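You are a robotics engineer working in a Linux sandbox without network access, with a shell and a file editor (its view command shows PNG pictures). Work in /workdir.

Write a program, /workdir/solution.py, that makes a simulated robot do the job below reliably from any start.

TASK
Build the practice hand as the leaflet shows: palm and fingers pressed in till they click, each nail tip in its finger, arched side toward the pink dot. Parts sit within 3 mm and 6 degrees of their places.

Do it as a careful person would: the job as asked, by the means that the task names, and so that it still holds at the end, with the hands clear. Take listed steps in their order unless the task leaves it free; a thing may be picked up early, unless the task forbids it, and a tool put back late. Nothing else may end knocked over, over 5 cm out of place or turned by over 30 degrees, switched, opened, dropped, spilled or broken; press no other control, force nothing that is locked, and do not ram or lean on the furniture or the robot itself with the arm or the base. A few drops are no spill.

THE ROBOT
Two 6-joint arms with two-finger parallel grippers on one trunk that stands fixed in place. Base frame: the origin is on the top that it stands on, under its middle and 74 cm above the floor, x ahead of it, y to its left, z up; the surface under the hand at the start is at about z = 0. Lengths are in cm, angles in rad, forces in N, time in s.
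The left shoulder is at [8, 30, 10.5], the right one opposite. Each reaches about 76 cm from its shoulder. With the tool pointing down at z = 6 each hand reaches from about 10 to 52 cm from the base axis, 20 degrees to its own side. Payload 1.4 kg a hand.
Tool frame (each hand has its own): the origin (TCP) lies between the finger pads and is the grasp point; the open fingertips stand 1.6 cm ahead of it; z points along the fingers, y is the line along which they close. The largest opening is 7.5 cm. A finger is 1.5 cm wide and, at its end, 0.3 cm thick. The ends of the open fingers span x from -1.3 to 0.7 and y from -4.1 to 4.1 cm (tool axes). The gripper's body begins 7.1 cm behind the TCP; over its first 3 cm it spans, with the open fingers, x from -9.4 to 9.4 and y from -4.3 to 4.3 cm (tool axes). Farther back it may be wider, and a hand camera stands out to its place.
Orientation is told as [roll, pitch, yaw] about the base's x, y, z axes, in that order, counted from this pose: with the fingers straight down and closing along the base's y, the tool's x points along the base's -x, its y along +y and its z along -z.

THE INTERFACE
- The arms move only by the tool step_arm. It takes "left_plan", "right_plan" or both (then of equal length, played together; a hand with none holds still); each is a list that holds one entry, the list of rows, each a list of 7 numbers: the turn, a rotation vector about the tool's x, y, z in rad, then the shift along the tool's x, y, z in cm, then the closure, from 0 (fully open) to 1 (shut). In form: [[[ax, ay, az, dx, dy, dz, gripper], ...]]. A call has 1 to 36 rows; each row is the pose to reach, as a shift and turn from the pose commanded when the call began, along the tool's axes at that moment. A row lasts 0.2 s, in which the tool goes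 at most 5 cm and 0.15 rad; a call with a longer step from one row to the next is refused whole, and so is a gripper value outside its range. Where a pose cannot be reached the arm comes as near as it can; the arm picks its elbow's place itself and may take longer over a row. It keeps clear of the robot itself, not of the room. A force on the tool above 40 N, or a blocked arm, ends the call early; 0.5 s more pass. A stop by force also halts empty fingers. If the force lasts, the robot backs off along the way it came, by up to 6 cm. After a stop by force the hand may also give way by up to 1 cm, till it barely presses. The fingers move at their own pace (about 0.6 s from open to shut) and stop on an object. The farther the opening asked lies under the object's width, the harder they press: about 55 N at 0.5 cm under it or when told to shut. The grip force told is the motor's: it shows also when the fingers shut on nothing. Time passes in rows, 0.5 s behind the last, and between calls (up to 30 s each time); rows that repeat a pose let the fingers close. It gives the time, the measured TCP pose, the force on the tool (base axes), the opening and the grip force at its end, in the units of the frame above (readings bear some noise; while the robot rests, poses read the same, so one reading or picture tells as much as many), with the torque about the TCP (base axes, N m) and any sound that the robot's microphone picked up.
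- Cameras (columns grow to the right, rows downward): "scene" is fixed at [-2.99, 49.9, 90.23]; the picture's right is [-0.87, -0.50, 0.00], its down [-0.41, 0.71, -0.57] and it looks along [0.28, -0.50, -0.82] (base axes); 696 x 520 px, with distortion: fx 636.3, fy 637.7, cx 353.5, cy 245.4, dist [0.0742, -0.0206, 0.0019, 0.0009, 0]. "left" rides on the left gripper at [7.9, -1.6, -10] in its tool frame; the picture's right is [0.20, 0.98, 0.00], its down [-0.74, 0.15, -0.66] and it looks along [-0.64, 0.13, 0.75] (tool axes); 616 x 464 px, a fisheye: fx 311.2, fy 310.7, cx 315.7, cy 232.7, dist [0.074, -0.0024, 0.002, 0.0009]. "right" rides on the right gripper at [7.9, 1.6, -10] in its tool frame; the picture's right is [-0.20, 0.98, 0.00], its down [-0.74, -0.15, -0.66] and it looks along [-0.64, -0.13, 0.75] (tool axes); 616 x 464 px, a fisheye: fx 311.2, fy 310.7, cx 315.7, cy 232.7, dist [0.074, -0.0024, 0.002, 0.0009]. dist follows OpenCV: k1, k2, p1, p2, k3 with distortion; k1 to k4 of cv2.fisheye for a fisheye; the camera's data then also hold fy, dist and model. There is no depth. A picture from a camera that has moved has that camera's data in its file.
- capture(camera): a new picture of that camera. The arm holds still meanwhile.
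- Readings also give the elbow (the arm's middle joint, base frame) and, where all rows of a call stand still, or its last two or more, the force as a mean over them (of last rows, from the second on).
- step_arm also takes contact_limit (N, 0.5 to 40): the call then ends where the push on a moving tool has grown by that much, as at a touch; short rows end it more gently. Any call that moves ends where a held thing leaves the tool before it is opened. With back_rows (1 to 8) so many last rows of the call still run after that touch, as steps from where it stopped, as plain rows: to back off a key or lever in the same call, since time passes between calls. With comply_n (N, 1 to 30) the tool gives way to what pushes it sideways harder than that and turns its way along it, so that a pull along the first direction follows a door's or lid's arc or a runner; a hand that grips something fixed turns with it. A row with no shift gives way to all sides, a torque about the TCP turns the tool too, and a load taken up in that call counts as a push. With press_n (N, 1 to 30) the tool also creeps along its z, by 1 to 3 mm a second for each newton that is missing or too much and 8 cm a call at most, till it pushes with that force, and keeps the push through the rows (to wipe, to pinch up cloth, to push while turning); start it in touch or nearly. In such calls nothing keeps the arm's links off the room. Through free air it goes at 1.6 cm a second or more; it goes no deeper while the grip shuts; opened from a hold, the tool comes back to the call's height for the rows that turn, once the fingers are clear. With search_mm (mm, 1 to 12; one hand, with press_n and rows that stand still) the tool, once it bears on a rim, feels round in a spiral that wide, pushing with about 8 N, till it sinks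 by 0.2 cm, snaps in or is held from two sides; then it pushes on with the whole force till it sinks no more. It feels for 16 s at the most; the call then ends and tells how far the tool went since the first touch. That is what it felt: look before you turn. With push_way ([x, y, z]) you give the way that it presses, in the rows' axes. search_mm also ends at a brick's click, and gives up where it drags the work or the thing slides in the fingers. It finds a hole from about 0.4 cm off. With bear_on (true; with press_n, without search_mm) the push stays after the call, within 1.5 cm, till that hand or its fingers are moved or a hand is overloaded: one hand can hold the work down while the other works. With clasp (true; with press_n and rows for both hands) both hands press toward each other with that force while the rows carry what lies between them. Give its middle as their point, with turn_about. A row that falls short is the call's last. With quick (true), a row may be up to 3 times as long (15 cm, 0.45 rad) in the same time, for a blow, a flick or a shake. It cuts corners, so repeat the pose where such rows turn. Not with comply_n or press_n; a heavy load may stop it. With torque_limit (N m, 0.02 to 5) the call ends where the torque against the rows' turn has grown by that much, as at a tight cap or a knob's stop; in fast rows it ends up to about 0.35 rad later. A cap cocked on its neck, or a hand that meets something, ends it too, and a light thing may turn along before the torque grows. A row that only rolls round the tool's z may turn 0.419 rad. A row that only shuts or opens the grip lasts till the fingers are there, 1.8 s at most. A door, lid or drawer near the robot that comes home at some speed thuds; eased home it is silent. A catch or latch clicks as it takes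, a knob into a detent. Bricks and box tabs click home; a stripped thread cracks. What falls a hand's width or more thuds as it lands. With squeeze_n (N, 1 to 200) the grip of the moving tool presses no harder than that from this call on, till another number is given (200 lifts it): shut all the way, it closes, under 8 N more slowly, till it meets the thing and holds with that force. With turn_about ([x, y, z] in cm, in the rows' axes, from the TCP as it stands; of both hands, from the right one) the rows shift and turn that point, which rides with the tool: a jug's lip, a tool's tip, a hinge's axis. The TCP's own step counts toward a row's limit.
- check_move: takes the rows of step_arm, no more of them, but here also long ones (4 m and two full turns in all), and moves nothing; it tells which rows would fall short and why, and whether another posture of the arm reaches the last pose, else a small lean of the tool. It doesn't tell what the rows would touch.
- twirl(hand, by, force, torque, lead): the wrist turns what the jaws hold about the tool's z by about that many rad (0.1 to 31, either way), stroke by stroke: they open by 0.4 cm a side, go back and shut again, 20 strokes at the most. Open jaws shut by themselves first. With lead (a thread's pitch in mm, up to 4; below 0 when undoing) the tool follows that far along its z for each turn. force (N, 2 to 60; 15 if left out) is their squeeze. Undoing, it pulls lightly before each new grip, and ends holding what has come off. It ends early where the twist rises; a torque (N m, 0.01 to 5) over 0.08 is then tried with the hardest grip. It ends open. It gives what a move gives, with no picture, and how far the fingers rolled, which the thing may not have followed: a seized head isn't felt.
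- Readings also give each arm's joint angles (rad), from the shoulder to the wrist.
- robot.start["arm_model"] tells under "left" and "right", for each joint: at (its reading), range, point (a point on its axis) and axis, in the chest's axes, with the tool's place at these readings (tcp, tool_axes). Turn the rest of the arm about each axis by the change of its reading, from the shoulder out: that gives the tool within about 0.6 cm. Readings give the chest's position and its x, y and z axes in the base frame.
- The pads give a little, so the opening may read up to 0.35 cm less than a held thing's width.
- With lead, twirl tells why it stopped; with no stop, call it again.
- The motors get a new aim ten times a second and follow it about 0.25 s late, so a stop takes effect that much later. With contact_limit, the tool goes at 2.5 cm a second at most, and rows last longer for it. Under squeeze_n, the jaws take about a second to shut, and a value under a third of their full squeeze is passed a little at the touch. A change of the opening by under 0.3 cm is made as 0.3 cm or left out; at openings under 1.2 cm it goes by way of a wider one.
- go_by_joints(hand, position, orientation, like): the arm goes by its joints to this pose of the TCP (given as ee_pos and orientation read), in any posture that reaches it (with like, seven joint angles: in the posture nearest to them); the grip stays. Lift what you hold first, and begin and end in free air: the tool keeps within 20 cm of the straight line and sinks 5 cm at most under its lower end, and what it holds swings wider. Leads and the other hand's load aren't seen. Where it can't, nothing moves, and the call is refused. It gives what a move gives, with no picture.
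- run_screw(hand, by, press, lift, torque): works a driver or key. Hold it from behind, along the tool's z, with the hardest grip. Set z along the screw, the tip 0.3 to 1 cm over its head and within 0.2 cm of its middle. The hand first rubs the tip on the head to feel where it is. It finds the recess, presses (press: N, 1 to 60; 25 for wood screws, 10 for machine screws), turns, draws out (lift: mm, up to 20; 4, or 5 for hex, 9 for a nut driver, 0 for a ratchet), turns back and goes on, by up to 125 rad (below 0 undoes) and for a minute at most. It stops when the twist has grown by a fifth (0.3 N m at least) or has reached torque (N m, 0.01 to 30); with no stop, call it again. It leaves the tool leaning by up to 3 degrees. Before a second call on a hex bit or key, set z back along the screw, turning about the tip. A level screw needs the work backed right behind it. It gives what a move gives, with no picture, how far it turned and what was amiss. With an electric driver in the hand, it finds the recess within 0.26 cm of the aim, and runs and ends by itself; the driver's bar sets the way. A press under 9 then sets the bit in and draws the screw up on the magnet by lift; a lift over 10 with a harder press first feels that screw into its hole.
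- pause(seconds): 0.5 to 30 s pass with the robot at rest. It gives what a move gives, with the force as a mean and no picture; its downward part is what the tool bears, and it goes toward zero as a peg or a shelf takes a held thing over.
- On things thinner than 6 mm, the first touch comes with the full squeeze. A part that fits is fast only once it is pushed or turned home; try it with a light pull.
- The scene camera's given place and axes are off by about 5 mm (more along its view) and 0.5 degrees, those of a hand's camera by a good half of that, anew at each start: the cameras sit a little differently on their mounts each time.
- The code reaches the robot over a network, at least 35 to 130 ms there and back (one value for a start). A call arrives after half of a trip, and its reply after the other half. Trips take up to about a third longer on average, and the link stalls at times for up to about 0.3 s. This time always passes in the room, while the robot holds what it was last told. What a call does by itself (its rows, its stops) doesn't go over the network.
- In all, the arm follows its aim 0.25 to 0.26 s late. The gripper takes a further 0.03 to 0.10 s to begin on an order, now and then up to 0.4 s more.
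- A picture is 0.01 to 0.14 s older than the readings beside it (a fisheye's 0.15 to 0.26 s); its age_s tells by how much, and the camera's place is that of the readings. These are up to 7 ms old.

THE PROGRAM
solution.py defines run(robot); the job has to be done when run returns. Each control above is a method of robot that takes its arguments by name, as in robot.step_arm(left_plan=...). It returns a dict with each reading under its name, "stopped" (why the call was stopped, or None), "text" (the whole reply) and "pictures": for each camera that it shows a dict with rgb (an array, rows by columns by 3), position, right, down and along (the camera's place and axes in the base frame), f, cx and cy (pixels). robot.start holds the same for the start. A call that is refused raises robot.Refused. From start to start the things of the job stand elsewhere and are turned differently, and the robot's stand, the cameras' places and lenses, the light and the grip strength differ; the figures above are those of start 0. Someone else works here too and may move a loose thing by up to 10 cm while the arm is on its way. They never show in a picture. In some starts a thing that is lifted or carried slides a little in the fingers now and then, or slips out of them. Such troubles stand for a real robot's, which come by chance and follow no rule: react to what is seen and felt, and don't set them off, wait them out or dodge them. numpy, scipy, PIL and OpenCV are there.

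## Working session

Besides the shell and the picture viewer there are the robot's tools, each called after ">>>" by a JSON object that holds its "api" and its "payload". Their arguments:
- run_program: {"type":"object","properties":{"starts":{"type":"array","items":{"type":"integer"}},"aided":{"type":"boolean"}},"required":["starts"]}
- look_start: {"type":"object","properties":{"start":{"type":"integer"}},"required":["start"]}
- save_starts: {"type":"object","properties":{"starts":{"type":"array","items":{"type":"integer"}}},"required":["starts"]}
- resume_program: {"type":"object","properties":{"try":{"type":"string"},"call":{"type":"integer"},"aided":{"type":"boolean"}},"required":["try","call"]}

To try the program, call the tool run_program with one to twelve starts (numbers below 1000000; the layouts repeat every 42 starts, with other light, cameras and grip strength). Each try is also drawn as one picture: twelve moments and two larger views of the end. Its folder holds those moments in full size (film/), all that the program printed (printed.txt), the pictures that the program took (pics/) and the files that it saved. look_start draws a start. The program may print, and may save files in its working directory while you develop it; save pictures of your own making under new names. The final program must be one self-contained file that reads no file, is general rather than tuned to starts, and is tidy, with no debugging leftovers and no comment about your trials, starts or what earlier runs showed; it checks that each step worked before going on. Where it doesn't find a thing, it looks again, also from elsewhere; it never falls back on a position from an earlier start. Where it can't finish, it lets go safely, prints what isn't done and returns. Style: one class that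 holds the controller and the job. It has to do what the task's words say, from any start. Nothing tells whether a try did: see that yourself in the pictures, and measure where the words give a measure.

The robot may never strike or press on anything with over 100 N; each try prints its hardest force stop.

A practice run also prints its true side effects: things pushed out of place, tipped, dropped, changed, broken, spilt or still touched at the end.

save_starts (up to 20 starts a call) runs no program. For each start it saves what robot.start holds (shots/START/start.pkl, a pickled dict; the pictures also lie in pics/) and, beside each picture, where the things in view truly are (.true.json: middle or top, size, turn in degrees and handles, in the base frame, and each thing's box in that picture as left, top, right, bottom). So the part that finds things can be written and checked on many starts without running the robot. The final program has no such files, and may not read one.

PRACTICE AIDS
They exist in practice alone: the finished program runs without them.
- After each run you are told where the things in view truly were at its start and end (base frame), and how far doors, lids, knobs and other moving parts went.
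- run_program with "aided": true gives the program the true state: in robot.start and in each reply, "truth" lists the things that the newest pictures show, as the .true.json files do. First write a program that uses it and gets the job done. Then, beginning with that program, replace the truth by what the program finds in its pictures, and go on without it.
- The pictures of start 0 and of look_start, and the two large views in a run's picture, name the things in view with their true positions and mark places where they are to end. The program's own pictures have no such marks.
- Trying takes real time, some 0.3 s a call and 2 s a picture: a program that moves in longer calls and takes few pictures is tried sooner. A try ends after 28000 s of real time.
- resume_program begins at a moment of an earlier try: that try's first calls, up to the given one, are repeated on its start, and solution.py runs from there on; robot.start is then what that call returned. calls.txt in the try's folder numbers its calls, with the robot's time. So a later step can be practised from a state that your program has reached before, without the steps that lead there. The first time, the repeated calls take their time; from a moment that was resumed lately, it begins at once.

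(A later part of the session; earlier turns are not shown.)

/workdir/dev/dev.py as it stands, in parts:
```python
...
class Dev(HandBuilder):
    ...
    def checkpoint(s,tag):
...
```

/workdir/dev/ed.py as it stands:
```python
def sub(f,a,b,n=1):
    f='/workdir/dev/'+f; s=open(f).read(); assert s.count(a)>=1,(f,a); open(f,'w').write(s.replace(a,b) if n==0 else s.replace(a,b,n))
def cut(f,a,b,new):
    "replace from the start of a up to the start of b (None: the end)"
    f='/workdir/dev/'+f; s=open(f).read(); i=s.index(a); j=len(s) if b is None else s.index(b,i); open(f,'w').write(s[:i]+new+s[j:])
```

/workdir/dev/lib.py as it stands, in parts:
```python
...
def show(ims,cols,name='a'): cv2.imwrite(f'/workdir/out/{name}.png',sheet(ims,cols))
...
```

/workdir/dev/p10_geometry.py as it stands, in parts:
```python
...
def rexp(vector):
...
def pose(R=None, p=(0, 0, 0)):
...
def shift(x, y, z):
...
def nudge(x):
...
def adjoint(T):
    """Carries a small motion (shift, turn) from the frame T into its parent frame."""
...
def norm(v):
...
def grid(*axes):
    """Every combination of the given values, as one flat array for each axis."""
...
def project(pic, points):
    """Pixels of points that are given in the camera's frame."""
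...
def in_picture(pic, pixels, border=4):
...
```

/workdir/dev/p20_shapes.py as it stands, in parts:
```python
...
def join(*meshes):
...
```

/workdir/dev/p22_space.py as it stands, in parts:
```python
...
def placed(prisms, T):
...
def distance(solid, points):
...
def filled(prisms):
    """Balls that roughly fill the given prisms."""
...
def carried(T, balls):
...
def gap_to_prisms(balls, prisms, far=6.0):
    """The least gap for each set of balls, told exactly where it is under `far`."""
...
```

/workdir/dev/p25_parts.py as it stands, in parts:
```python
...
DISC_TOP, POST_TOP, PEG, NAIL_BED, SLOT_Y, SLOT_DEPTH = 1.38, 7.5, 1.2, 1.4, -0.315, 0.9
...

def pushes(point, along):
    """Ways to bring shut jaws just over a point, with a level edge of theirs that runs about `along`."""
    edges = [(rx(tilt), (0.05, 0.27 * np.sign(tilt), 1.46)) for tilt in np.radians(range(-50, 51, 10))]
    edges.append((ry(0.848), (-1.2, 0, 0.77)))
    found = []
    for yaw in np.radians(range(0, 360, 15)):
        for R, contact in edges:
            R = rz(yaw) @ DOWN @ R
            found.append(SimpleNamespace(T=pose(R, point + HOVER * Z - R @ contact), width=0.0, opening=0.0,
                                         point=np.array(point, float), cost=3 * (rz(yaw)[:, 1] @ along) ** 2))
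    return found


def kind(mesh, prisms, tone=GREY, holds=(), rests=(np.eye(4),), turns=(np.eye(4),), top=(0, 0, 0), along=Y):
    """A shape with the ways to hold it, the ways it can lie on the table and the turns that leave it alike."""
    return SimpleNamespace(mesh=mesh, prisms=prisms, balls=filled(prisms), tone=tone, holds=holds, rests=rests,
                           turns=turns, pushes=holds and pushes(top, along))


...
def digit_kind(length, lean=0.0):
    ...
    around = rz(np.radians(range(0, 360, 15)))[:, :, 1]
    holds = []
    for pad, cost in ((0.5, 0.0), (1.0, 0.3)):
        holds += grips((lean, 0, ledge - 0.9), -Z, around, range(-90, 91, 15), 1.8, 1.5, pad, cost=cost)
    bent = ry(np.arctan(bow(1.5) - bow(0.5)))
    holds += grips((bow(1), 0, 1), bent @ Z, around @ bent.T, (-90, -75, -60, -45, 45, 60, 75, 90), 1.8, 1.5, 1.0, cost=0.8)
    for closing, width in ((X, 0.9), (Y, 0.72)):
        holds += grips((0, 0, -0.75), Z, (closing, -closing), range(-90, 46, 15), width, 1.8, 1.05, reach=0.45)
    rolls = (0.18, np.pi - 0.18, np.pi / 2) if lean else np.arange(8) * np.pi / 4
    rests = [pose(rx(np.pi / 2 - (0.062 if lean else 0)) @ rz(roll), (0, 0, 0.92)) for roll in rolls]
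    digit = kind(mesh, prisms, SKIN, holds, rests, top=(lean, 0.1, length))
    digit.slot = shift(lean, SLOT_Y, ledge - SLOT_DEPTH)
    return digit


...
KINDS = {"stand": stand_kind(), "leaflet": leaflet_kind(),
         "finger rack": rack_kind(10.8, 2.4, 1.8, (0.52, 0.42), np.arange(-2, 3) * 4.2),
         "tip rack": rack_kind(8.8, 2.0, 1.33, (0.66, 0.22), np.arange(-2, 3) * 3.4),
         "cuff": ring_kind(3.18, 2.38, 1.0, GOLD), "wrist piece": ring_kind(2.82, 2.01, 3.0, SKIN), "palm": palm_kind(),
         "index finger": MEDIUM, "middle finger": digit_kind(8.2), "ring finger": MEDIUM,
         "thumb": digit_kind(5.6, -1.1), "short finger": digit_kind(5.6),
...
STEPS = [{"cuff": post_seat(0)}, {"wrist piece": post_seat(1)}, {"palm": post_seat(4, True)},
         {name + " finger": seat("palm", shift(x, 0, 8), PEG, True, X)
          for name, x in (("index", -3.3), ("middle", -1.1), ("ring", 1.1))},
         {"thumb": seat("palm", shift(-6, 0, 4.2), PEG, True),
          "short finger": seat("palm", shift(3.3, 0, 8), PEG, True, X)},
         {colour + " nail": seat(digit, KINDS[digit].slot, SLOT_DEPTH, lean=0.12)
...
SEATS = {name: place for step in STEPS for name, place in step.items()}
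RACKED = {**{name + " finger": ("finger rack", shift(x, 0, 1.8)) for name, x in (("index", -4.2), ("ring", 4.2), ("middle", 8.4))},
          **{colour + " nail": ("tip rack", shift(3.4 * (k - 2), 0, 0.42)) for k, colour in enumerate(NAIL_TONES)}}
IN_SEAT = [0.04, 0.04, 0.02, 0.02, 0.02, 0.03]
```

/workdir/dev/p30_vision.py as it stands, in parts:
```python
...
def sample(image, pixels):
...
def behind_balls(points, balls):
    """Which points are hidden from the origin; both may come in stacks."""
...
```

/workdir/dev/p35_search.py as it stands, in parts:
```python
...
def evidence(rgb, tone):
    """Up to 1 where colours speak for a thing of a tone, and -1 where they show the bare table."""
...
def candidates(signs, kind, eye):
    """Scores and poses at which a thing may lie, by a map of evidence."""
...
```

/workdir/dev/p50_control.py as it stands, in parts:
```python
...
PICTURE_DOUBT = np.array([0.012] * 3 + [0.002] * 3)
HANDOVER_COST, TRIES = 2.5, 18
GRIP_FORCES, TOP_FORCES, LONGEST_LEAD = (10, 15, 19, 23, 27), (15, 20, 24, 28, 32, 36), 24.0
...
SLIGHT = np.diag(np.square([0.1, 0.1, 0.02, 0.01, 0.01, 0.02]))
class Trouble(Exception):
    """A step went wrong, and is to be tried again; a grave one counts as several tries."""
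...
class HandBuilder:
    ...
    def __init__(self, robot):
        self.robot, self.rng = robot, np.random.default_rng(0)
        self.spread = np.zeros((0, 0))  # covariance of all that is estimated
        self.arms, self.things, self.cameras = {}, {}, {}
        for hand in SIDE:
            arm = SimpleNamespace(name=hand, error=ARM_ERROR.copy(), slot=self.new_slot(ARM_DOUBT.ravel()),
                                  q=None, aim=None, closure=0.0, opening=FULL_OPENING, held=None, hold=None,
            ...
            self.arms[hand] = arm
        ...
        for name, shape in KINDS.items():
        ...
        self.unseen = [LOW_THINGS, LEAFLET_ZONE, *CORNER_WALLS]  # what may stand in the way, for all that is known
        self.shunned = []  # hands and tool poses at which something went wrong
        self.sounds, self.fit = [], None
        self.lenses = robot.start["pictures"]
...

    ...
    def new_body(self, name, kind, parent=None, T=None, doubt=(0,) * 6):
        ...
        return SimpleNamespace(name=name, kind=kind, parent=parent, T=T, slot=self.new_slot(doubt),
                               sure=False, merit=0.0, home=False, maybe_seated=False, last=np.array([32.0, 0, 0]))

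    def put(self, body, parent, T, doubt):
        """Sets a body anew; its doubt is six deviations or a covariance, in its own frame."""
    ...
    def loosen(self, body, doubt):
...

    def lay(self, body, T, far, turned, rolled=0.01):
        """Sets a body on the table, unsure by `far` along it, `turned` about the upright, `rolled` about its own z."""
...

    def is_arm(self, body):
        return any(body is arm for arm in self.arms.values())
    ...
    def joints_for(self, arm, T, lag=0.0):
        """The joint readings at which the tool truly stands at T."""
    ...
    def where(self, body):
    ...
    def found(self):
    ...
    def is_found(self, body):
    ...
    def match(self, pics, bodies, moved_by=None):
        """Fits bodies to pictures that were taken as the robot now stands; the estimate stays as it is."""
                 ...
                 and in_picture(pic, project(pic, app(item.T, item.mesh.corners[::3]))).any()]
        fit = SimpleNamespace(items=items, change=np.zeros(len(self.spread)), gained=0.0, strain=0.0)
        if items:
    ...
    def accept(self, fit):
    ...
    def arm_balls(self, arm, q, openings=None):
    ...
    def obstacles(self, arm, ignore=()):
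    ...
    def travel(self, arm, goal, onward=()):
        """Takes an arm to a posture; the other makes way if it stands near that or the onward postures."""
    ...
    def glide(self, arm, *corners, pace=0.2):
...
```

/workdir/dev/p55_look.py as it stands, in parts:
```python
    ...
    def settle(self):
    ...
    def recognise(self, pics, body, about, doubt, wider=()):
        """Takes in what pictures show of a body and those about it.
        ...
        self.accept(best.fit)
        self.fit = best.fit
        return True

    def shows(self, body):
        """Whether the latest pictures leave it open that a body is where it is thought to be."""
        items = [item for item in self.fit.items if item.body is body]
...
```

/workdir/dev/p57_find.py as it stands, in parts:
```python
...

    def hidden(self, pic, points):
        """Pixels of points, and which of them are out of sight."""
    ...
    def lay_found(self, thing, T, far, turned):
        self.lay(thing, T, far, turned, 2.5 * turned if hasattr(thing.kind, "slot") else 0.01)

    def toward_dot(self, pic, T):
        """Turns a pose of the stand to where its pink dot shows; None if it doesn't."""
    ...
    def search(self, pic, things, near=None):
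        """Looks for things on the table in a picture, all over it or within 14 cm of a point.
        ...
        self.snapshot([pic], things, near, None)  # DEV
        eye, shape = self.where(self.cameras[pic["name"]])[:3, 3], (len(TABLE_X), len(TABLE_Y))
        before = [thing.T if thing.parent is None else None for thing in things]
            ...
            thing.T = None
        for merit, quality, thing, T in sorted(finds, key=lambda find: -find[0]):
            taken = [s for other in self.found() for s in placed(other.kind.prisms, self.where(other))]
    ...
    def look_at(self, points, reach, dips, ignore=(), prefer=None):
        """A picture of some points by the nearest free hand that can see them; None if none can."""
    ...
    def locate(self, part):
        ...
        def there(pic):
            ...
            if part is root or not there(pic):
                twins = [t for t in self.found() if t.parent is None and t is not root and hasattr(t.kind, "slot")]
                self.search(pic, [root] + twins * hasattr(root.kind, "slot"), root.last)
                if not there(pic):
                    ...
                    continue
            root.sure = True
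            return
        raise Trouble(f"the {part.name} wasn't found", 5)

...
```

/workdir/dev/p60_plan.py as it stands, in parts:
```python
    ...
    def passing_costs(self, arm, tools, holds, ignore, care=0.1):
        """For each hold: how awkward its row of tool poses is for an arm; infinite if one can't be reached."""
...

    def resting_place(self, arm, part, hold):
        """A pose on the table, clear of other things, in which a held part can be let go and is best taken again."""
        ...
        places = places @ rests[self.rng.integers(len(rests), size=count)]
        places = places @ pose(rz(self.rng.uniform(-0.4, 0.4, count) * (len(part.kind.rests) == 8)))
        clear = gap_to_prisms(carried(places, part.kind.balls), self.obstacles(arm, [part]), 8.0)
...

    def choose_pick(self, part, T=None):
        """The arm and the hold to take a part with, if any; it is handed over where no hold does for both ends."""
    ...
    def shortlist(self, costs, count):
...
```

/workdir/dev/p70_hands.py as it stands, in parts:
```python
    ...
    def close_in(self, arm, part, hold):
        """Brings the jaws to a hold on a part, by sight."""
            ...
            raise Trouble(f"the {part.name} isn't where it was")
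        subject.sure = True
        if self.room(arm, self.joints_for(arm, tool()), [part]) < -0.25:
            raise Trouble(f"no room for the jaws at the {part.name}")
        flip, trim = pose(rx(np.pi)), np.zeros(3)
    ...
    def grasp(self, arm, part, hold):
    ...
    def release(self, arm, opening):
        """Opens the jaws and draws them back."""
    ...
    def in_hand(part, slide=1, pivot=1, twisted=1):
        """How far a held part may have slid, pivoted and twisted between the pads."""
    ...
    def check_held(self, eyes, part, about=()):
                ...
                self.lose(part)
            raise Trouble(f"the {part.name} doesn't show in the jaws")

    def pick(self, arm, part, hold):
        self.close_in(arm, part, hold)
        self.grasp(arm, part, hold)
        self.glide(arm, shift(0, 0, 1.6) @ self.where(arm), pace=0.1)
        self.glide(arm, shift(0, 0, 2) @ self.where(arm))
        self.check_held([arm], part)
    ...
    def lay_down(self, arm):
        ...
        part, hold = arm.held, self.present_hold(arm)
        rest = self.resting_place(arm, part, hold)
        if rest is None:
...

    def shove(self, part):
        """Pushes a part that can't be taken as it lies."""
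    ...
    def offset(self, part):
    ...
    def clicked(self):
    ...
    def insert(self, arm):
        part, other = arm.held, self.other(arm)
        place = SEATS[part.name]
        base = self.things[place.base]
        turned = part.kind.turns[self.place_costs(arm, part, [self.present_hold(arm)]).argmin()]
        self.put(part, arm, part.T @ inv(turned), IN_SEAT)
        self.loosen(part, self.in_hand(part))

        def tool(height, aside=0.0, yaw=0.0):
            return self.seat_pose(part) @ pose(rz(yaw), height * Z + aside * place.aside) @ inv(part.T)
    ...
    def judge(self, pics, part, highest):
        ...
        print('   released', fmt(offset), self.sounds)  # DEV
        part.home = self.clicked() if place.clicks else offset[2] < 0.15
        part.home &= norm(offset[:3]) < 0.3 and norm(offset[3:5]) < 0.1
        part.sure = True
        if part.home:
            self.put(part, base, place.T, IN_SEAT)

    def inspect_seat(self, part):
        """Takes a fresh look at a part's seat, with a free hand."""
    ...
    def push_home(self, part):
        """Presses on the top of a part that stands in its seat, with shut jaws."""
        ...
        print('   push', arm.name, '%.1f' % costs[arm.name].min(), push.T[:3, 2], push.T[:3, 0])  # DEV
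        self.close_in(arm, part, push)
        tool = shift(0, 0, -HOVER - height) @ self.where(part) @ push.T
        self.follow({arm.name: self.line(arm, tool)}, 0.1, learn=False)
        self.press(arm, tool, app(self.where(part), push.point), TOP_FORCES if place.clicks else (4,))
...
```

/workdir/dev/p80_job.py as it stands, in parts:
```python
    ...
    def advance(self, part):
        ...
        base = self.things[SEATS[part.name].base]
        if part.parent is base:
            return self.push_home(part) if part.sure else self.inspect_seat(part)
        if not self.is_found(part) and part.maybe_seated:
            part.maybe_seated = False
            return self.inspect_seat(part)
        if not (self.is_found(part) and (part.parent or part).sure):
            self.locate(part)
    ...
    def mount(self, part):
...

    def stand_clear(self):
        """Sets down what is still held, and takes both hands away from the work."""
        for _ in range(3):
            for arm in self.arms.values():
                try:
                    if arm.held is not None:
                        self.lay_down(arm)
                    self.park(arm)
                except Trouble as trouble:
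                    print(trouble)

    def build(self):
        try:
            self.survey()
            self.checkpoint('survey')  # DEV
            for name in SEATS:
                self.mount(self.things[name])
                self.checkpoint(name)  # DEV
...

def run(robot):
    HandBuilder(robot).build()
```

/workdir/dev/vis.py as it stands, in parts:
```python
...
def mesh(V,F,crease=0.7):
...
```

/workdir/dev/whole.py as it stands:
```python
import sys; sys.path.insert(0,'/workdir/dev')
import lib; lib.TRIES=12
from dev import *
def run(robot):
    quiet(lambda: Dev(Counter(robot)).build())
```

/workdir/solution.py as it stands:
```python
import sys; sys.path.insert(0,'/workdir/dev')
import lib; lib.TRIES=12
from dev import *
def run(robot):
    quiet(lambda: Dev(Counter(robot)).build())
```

```bash
cd /workdir/dev; cat > e.py <<'EOF'
from ed import *
# --- parts: straight fingers lie at any roll, but are sought with the nail bed up
sub('p25_parts.py','''    rolls = (0.18, np.pi - 0.18, np.pi / 2) if lean else np.arange(8) * np.pi / 4
    rests = [pose(rx(np.pi / 2 - (0.062 if lean else 0)) @ rz(roll), (0, 0, 0.92)) for roll in rolls]
    digit = kind(mesh, prisms, SKIN, holds, rests, top=(lean, 0.1, length))
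    digit.slot = shift(lean, SLOT_Y, ledge - SLOT_DEPTH)
''','''    rolls = (0.18, np.pi - 0.18, np.pi / 2) if lean else (np.pi,)
    rests = [pose(rx(np.pi / 2 - (0.062 if lean else 0)) @ rz(roll), (0, 0, 0.92)) for roll in rolls]
    digit = kind(mesh, prisms, SKIN, holds, rests, top=(lean, 0.1, length))
    digit.slot, digit.rolls = shift(lean, SLOT_Y, ledge - SLOT_DEPTH), not lean
''')
sub('p25_parts.py','''turns=turns, pushes=holds and pushes(top, along))''','''turns=turns, pushes=holds and pushes(top), slot=None, rolls=False)''')
sub('p25_parts.py',''', top=(0, 0, 0), along=Y):''',''', top=(0, 0, 0)):''')
sub('p25_parts.py','''def pushes(point, along):
    """Ways to bring shut jaws just over a point, with a level edge of theirs that runs about `along`."""''','''def pushes(point):
    """Ways to bring shut jaws just over a point, with a level edge of theirs that runs about along y."""''')
sub('p25_parts.py','''cost=3 * (rz(yaw)[:, 1] @ along) ** 2))''','''cost=3 * np.cos(yaw) ** 2))''')
sub('p57_find.py','''self.lay(thing, T, far, turned, 2.5 * turned if hasattr(thing.kind, "slot") else 0.01)''','''self.lay(thing, T, far, turned, 0.01 if thing.kind.slot is None else 2.5 * turned)''')
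sub('p57_find.py','''t is not root and hasattr(t.kind, "slot")]
                self.search(pic, [root] + twins * hasattr(root.kind, "slot"), root.last)''','''t is not root and t.kind.slot is not None]
                self.search(pic, [root] + twins * (root.kind.slot is not None), root.last)''')
sub('p60_plan.py','''self.rng.uniform(-0.4, 0.4, count) * (len(part.kind.rests) == 8)))''','''self.rng.uniform(-np.pi, np.pi, count) * part.kind.rolls))''')
sub('p50_control.py','''    def lay(self, body, T,''','''    def reframe(self, body, T):
        """Takes a body to lie at T from where it was thought to lie, as surely as before."""
        into = adjoint(inv(T))
        body.T, self.spread = body.T @ T, self.spread.copy()
        self.spread[body.slot] = into @ self.spread[body.slot]
        self.spread[:, body.slot] = self.spread[:, body.slot] @ into.T

    def lay(self, body, T,''')
sub('p55_look.py','''    def shows(self, body):''','''    def check_roll(self, pics, part, count):
        """Tries a straight finger at several rolls; the ledge at its tip tells them apart."""
        spread, T, merits = self.spread, part.T, []
        rolls = pose(rz(np.arange(count) * 2 * np.pi / count))
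        for roll in rolls:
            self.reframe(part, roll)
            self.loosen(part, [0.01, 0.01, 0.02, 0.005, 0.005, 0.25])
            merits.append(sum(item.count * (item.score - 0.35) for item in self.match(pics, [part]).items))
            self.spread, part.T = spread, T
        print('   roll', np.round(np.array(merits) - merits[0]).astype(int))  # DEV
        if max(merits) > merits[0] + ROLL_MARGIN:
            self.reframe(part, rolls[np.argmax(merits)])
            self.loosen(part, [0.01, 0.01, 0.02, 0.005, 0.005, 0.25])
            self.accept(self.match(pics, [part]))

    def shows(self, body):''')
sub('p55_look.py','''        self.fit = best.fit
        return True
''','''        self.fit = best.fit
        if body.kind.rolls and not body.home:
            self.check_roll(pics, body, 8 if body.parent is None else 4)
        return True
''')
sub('p50_control.py','HANDOVER_COST, TRIES = 2.5, 18','HANDOVER_COST, TRIES, ROLL_MARGIN = 2.5, 18, 10')
sub('p70_hands.py','''        self.put(part, arm, part.T @ inv(turned), IN_SEAT)
        self.loosen(part, self.in_hand(part))
''','''        self.reframe(part, inv(turned))
''')
EOF
python e.py; grep -n "hasattr\|TRIES" p*.py; sed -n 1,30p roll.py | head -5; python - <<'EOF'
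from dev import *
for n in ('palm','cuff','short finger','red nail'): print(n,len(KINDS[n].holds),len(KINDS[n].pushes))
EOF
```

```text
p50_control.py:11:HANDOVER_COST, TRIES, ROLL_MARGIN = 2.5, 18, 10
p80_job.py:30:        tries = TRIES
from dev import *
import json
class Q(Dev):
    def seen(s,*a): pass
    def searched(s,*a): pass
palm 48 288
cuff 56 288
short finger 856 288
red nail 110 288
```

```bash
cd /workdir/dev; cat > e.py <<'EOF'
from ed import *
sub('p55_look.py','''        if body.kind.rolls and not body.home:
            self.check_roll(pics, body, 8 if body.parent is None else 4)
''','')
cut('p55_look.py','    def check_roll(self','    def shows(self','''    def check_roll(self, part):
        """Tries a finger that has lain loose at several rolls in the latest pictures; the ledge at its tip tells."""
        if not (part.kind.rolls and part.has_lain):
            return
        spread, T, tried = self.spread, part.T, []
        for roll in np.arange(0, 6, np.pi / (4 if part.parent is None else 2)):
            self.reframe(part, pose(rz(roll)))
            self.loosen(part, [0.01, 0.01, 0.02, 0.005, 0.005, 0.25])
            fit = self.match(self.fit.pics, [part])
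            merit = sum(item.count * (item.score - 0.35) for item in fit.items) - ROLL_MARGIN * (roll > 0)
            tried.append(SimpleNamespace(merit=merit, fit=fit, spread=self.spread, T=part.T))
            self.spread, part.T = spread, T
        best = max(tried, key=lambda trial: trial.merit)
        print('   roll', [round(t.merit + ROLL_MARGIN - tried[0].merit) for t in tried[1:]])  # DEV
        if best is not tried[0]:
            self.spread, part.T = best.spread, best.T
            self.accept(best.fit)
            raise Trouble(f"the {part.name} is turned another way", 0)

''')
sub('p50_control.py','fit = SimpleNamespace(items=items,','fit = SimpleNamespace(pics=pics, items=items,')
sub('p50_control.py','maybe_seated=False, last=','maybe_seated=False, has_lain=False,\n                               last=')
sub('p57_find.py','''0.01 if thing.kind.slot is None else 2.5 * turned)
''','''0.01 if thing.kind.slot is None else 2.5 * turned)
        thing.has_lain = True
''')
sub('p57_find.py','''            root.sure = True
            return
''','''            root.sure = True
            return self.check_roll(part)
''')
sub('p70_hands.py','''        subject.sure = True
''','''        subject.sure = True
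        self.check_roll(subject)
''')
sub('p70_hands.py','''            raise Trouble(f"the {part.name} doesn't show in the jaws")
''','''            raise Trouble(f"the {part.name} doesn't show in the jaws")
        self.check_roll(part)
''')
EOF
python e.py; grep -n "check_roll" p*.py
```

```text
p55_look.py:101:    def check_roll(self, part):
p57_find.py:148:            return self.check_roll(part)
p70_hands.py:17:        self.check_roll(subject)
p70_hands.py:69:        self.check_roll(part)
```

```bash
cd /workdir/dev; cat > e.py <<'EOF'
from ed import *
sub('p55_look.py','is turned another way", 0)','is turned another way")')
# --- fallen things may lie on the stand's disc or on a rack
cut('p57_find.py','    def hidden(self','    def toward_dot','''    def hidden(self, pic, points, near, support=None):
        """Pixels of points, and which of them are out of sight, far off or over 14 cm from `near`."""
        eye = self.where(self.cameras[pic["name"]])
        balls = [self.arm_balls(arm, arm.q)[:JAW_BALLS if arm.name == pic["name"] else None] for arm in self.arms.values()]
        balls += [carried(self.where(t), t.kind.balls) for t in self.found() if t is not support] + [filled(FIXTURES[:6])]
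        balls = carried(inv(eye), np.vstack(balls) + [0, 0, 0, 0.35]).astype(np.float32)
        local = app(inv(eye), points).astype(np.float32)
        pixels = project(pic, local)
        hidden = ~in_picture(pic, pixels) | (local[:, 2] < 1) | (norm(local) > 2 * eye[2, 3])
        if near is not None:
            hidden |= norm((points - near)[:, :2]) > 14
        if support is not None:
            hidden |= distance(placed(support.kind.prisms, self.where(support))[0], points) > 4
        for k in np.array_split(np.flatnonzero(~hidden), 20):
            hidden[k] = behind_balls(local[k], balls)
        return pixels, hidden

    def flattened(self, pic, near, support):
        """A picture laid flat on the table or on a support's top: the height, the colours and which cells show."""
        level = 0.0 if support is None else 2 * support.kind.prisms[0].half[2]
        pixels, hidden = self.hidden(pic, np.stack(grid(TABLE_X, TABLE_Y, [level]), -1), near, support)
        shape = len(TABLE_X), len(TABLE_Y)
        return level, sample(pic["soft"], pixels.reshape(*shape, 2)), ~hidden.reshape(shape)

    def supports(self):
        return [thing for thing in self.found() if thing.name in SUPPORTS]

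    def lay_found(self, thing, T, far, turned):
        solids = [placed(support.kind.prisms, self.where(support))[0] for support in self.supports()]
        leaning = thing.fell and gap_to_prisms(carried(T, thing.kind.balls), solids) < 0.4
        self.lay(thing, T, far, turned, 0.01 if thing.kind.slot is None else 2.5 * turned, 0.15 if leaning else 0.004)
        thing.has_lain = True

''')
cut('p57_find.py','''        eye, shape = self.where''','''        for merit, quality, thing, T in sorted''','''        eye, finds = self.where(self.cameras[pic["name"]])[:3, 3], []
        before = [thing.T if thing.parent is None else None for thing in things]
        for thing in things:
            thing.T, thing.sure = None, False
        maps = [self.flattened(pic, near, support) for support in [None] + self.supports() * any(t.fell for t in things)]
        for thing, last in zip(things, before):
            if last is not None and (near is None or self.hidden(pic, app(last, thing.kind.balls[:, :3]), near)[1].mean() > 0.3):
                finds.append((thing.merit * (near is None), 1.0, thing, last))
            tried = []
            for level, colours, shown in maps if thing.fell else maps[:1]:
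                signs = (evidence(colours, thing.kind.tone) * shown).astype(np.float32)
                tried += [(score, shift(0, 0, level) @ T) for score, T in candidates(signs, thing.kind, eye - level * Z)]
            for score, T in [(score, self.toward_dot(pic, T)) for score, T in tried[:3]] if thing.name == "stand" else tried:
                if T is not None:
                    self.lay_found(thing, T, 0.3, 0.12)
                    family = self.family(thing)
                    fit = self.match([pic], family)
                    quality = np.mean([self.quality(fit, thing), self.quality(fit, *family)])
                    finds.append((score + 2 * quality, quality, thing, T @ nudge(fit.change[thing.slot])))
            thing.T = None
''')
sub('p25_parts.py','IN_SEAT = [','SUPPORTS = ("stand", "finger rack", "tip rack")\nIN_SEAT = [')
cut('p50_control.py','    def lay(self, body','    def is_arm','''    def lay(self, body, T, far, turned, rolled=0.01, tilted=0.004):
        """Sets a body on the table, unsure by `far` along it, `turned` about the upright, `rolled` about its own z."""
        into = np.kron(np.eye(2), T[:3, :3].T)
        doubt = into @ np.diag(np.square([far, far, 4 * tilted, tilted, tilted, turned])) @ into.T
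        doubt[5, 5] += rolled ** 2
        self.put(body, None, T, doubt)

    def lose(self, thing):
        """Gives up a thing's place; one that fell just over its rack may have dropped back into it."""
        thing.last, held = self.where(thing)[:3, 3], self.is_arm(thing.parent)
        thing.parent, thing.T, thing.sure, thing.home, thing.fell = None, None, False, False, True
        if held and thing.name in RACKED:
            rack, T = self.things[RACKED[thing.name][0]], RACKED[thing.name][1]
            if self.is_found(rack) and norm((self.where(rack) @ T)[:3, 3] - thing.last) < 4:
                self.put(thing, rack, T, IN_SEAT)
                rack.sure = False

''')
sub('p50_control.py','''sure=False, merit=0.0, home=False, maybe_seated=False, has_lain=False,
                               last=np.array([32.0, 0, 0]))''','''last=OPEN_TABLE, merit=0.0, sure=False, has_lain=False, fell=False,
                               maybe_seated=False, clicked=False, pushed=0, home=False)''')
# --- letting go
cut('p60_plan.py','    def resting_place','    def choose_pick','''    def resting_place(self, arm, part, hold, slant):
        """A pose on the table, clear of other things, in which a held part can be let go and is best taken again.

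        With `slant`, the part may stand aslant by about that much, to tip over from there.
        """
        count = 2000
        rests = np.array([rest @ turned for rest in part.kind.rests for turned in part.kind.turns])
        rests = rests[self.rng.integers(len(rests), size=count)] @ pose(rz(self.rng.uniform(-np.pi, np.pi, count) * part.kind.rolls))
        slants = self.rng.normal(0, slant, (count, 3)) * [1, 1, 0]
        places = pose(rz(self.rng.uniform(-np.pi, np.pi, count)) @ rexp(slants), self.rng.uniform([18, -35, 0], [48, 35, 0], (count, 3)))
        places = places @ rests
        places[:, 2, 3] -= app(places, part.kind.mesh.corners)[..., 2].min(1)
        clear = gap_to_prisms(carried(places, part.kind.balls), self.obstacles(arm, [part]), 8.0)
        tools = places @ hold.T
        tools = np.stack([shift(0, 0, 4) @ tools, tools, tools @ shift(0, 0, -4)], 1)
        costs = self.passing_costs(arm, tools, [hold] * count, [part]) + np.where(clear > 2 + 3 * slant, -0.2 * clear, np.inf)
        best = places[self.shortlist(costs + 0.03 * norm(places[:, :3, 3] - OPEN_TABLE) + 3 * norm(slants), 6)]
        return min(best, key=lambda T: 0 if slant else self.choose_pick(part, T).cost, default=None)

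''')
cut('p70_hands.py','''        rest = self.resting_place(arm, part, hold)''','''    def shove(self''','''        for slant in (0.0, 0.3, 1.2):
            rest = self.resting_place(arm, part, hold, slant)
            if rest is not None:
                break
        else:
            raise Trouble(f"no way to set the {part.name} down")
        self.travel(arm, self.joints_for(arm, shift(0, 0, 4) @ rest @ hold.T))
        self.glide(arm, shift(0, 0, -0.3) @ rest @ hold.T, pace=0.12)
        self.settle()
        rest[:2, 3] = self.where(part)[:2, 3]
        self.lay_found(part, rest, 0.4, 0.05)
        part.sure = False
        if slant:
            self.lose(part)
        self.release(arm, hold.opening)

''')
# --- take a part out again; review
sub('p70_hands.py','''        self.close_in(arm, part, hold)
        self.grasp(arm, part, hold)
        self.glide(arm, shift(0, 0, 1.6) @ self.where(arm), pace=0.1)
''','''        place = SEATS[part.name]
        rise = 0.4 + (place.depth if part.parent is self.things[place.base] else PEG)
        self.close_in(arm, part, hold)
        self.grasp(arm, part, hold)
        part.clicked, part.pushed = False, 0
        self.glide(arm, shift(0, 0, rise) @ self.where(arm), pace=0.1)
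''')
sub('p70_hands.py','''        part.home = self.clicked() if place.clicks else offset[2] < 0.15
        part.home &= norm(offset[:3]) < 0.3 and norm(offset[3:5]) < 0.1
        part.sure = True
        if part.home:
            self.put(part, base, place.T, IN_SEAT)
''','''        part.sure, part.clicked = True, self.clicked() or (part.clicked and "pop" not in self.sounds)
        part.home = part.clicked if place.clicks else offset[2] < 0.15
        part.home &= norm(offset[:3]) < 0.3 and norm(offset[3:5]) < 0.1
        if part.home:
            self.put(part, base, place.T, IN_SEAT)
        else:
            self.check_roll(part)
''')
sub('p70_hands.py','''        self.close_in(arm, part, push)
''','''        self.close_in(arm, part, push)
        part.pushed += 1
''')
sub('p80_job.py','''        if part.parent is base:
            return self.push_home(part) if part.sure else self.inspect_seat(part)
''','''        if part.parent is base and not part.sure:
            return self.inspect_seat(part)
        if part.parent is base and (part.clicked or (part.pushed < 3 and abs(self.offset(part)[5]) < 0.5)):
            return self.push_home(part)
''')
sub('p80_job.py','''        if not (self.is_found(part) and (part.parent or part).sure):''','''        if part.parent is not base and not (self.is_found(part) and (part.parent or part).sure):''')
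sub('p80_job.py','''        tries = TRIES
''','''        tries, self.sounds, self.shunned = TRIES, [], []
''')
sub('p80_job.py','''                self.shunned = []
''','')
cut('p80_job.py','    def stand_clear','    def stand_clear','''    def review(self):
        """Looks the built hand over from near by; what doesn't show in its place counts as not done."""
        stand, unchecked = self.things["stand"], [self.things[name] for name in STEPS[-1]]
        while unchecked:
            nail, family = unchecked.pop(0), self.family(stand)
            pic = self.look_at(app(self.where(nail), nail.kind.balls[:, :3]), (14, 20), (0.1, 0.6), family,
                               lambda ways: -2 * ways @ self.where(stand)[:3, 1])
            if pic is None or not self.recognise([pic], self.things["palm"], family, 0.1 * SLIGHT):
                continue
            for part in [part for item in self.fit.items if item.count >= 40 for part in [item.body] if part.home]:
                unchecked = [other for other in unchecked if other is not part]
                if not self.shows(part):
                    part.home = part.sure = False

    def left_to_do(self):
        return [name for name in SEATS if not self.things[name].home]

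''')
cut('p80_job.py','''            for name in SEATS:
                self.mount''','''

def run(''','''            for _ in range(3):
                for name in self.left_to_do():
                    self.mount(self.things[name])
                    self.checkpoint(name)  # DEV
                self.review()
                if not self.left_to_do():
                    break
        except Trouble as trouble:
            print(trouble)
        self.stand_clear()
        print("Not done: " + ", ".join(self.left_to_do()) if self.left_to_do() else "The hand is built.")
''')
EOF
python e.py; cat p80_job.py | sed -n 1,45p; timeout 500 python blind.py 27 4
```

```text
    # ------------------------------------------------------------ the job

    def advance(self, part):
        """Does the next thing that brings a part nearer to its place."""
        if not self.things["stand"].sure:
            return self.locate(self.things["stand"])
        if self.is_arm(part.parent):
            arm, hold = part.parent, self.present_hold(part.parent)
            cost = self.place_costs(arm, part, [hold]).min()
            plan = cost > 5.5 and self.plan_handover(arm, part, [hold], np.zeros(1))
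            print('held %.1f' % cost, plan and '%.1f' % plan.cost)  # DEV
            if plan and plan.cost < cost:
                return self.hand_over(arm, plan)
            return self.insert(arm) if cost < 9 else self.lay_down(arm)
        base = self.things[SEATS[part.name].base]
        if part.parent is base and not part.sure:
            return self.inspect_seat(part)
        if part.parent is base and (part.clicked or (part.pushed < 3 and abs(self.offset(part)[5]) < 0.5)):
            return self.push_home(part)
        if not self.is_found(part) and part.maybe_seated:
            part.maybe_seated = False
            return self.inspect_seat(part)
        if part.parent is not base and not (self.is_found(part) and (part.parent or part).sure):
            self.locate(part)
        choice = self.choose_pick(part)
        if choice.hold is None:
            return self.shove(part)
        print('pick', part.name, choice.arm.name, '%.1f' % choice.cost, 'tool z', choice.hold.T[:3, 2], 'y', choice.hold.T[:3, 1])  # DEV
        return self.pick(choice.arm, part, choice.hold)

    def mount(self, part):
        tries, self.sounds, self.shunned = TRIES, [], []
        while tries > 0:
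            tries -= 1
            try:
                self.advance(part)
            except Trouble as trouble:
                print(f"{part.name}: {trouble}")
                tries -= trouble.weight - 1
                self.shunned += [(arm, self.where(arm)) for arm in self.arms.values()]
            if part.home:
                return
        raise Trouble(f"the {part.name} couldn't be put in its place")

    def review(self):
27 cu:l0.9,noeye wr:l0.9 pa:H,l0.4 in:l0.4 mi:r1.6 ri:r1.6 th:H,l0.6 sh:H,r1.1 re:l1.6 pu:r1.2 ye:r1.2 te:r1.1 bl:r1.1 1135/32
4 cu:l0.9,noeye wr:l0.5,noeye pa:H,r0.9 in:l0.4 mi:r1.5 ri:r1.4 th:H,l0.5 sh:H,H,r1.3 re:l1.2 pu:H,H,r1.2 ye:r1.2 te:r1.2 bl:r1.1 1237/21
```

```bash
cd /workdir; sed -i 's/lib.TRIES=12/lib.TRIES=14/' dev/whole.py; cp dev/whole.py solution.py; free -m
```

```text
               total        used        free      shared  buff/cache   available
Mem:            3984         347        3586          13         293        3637
Swap:              0           0           0
```

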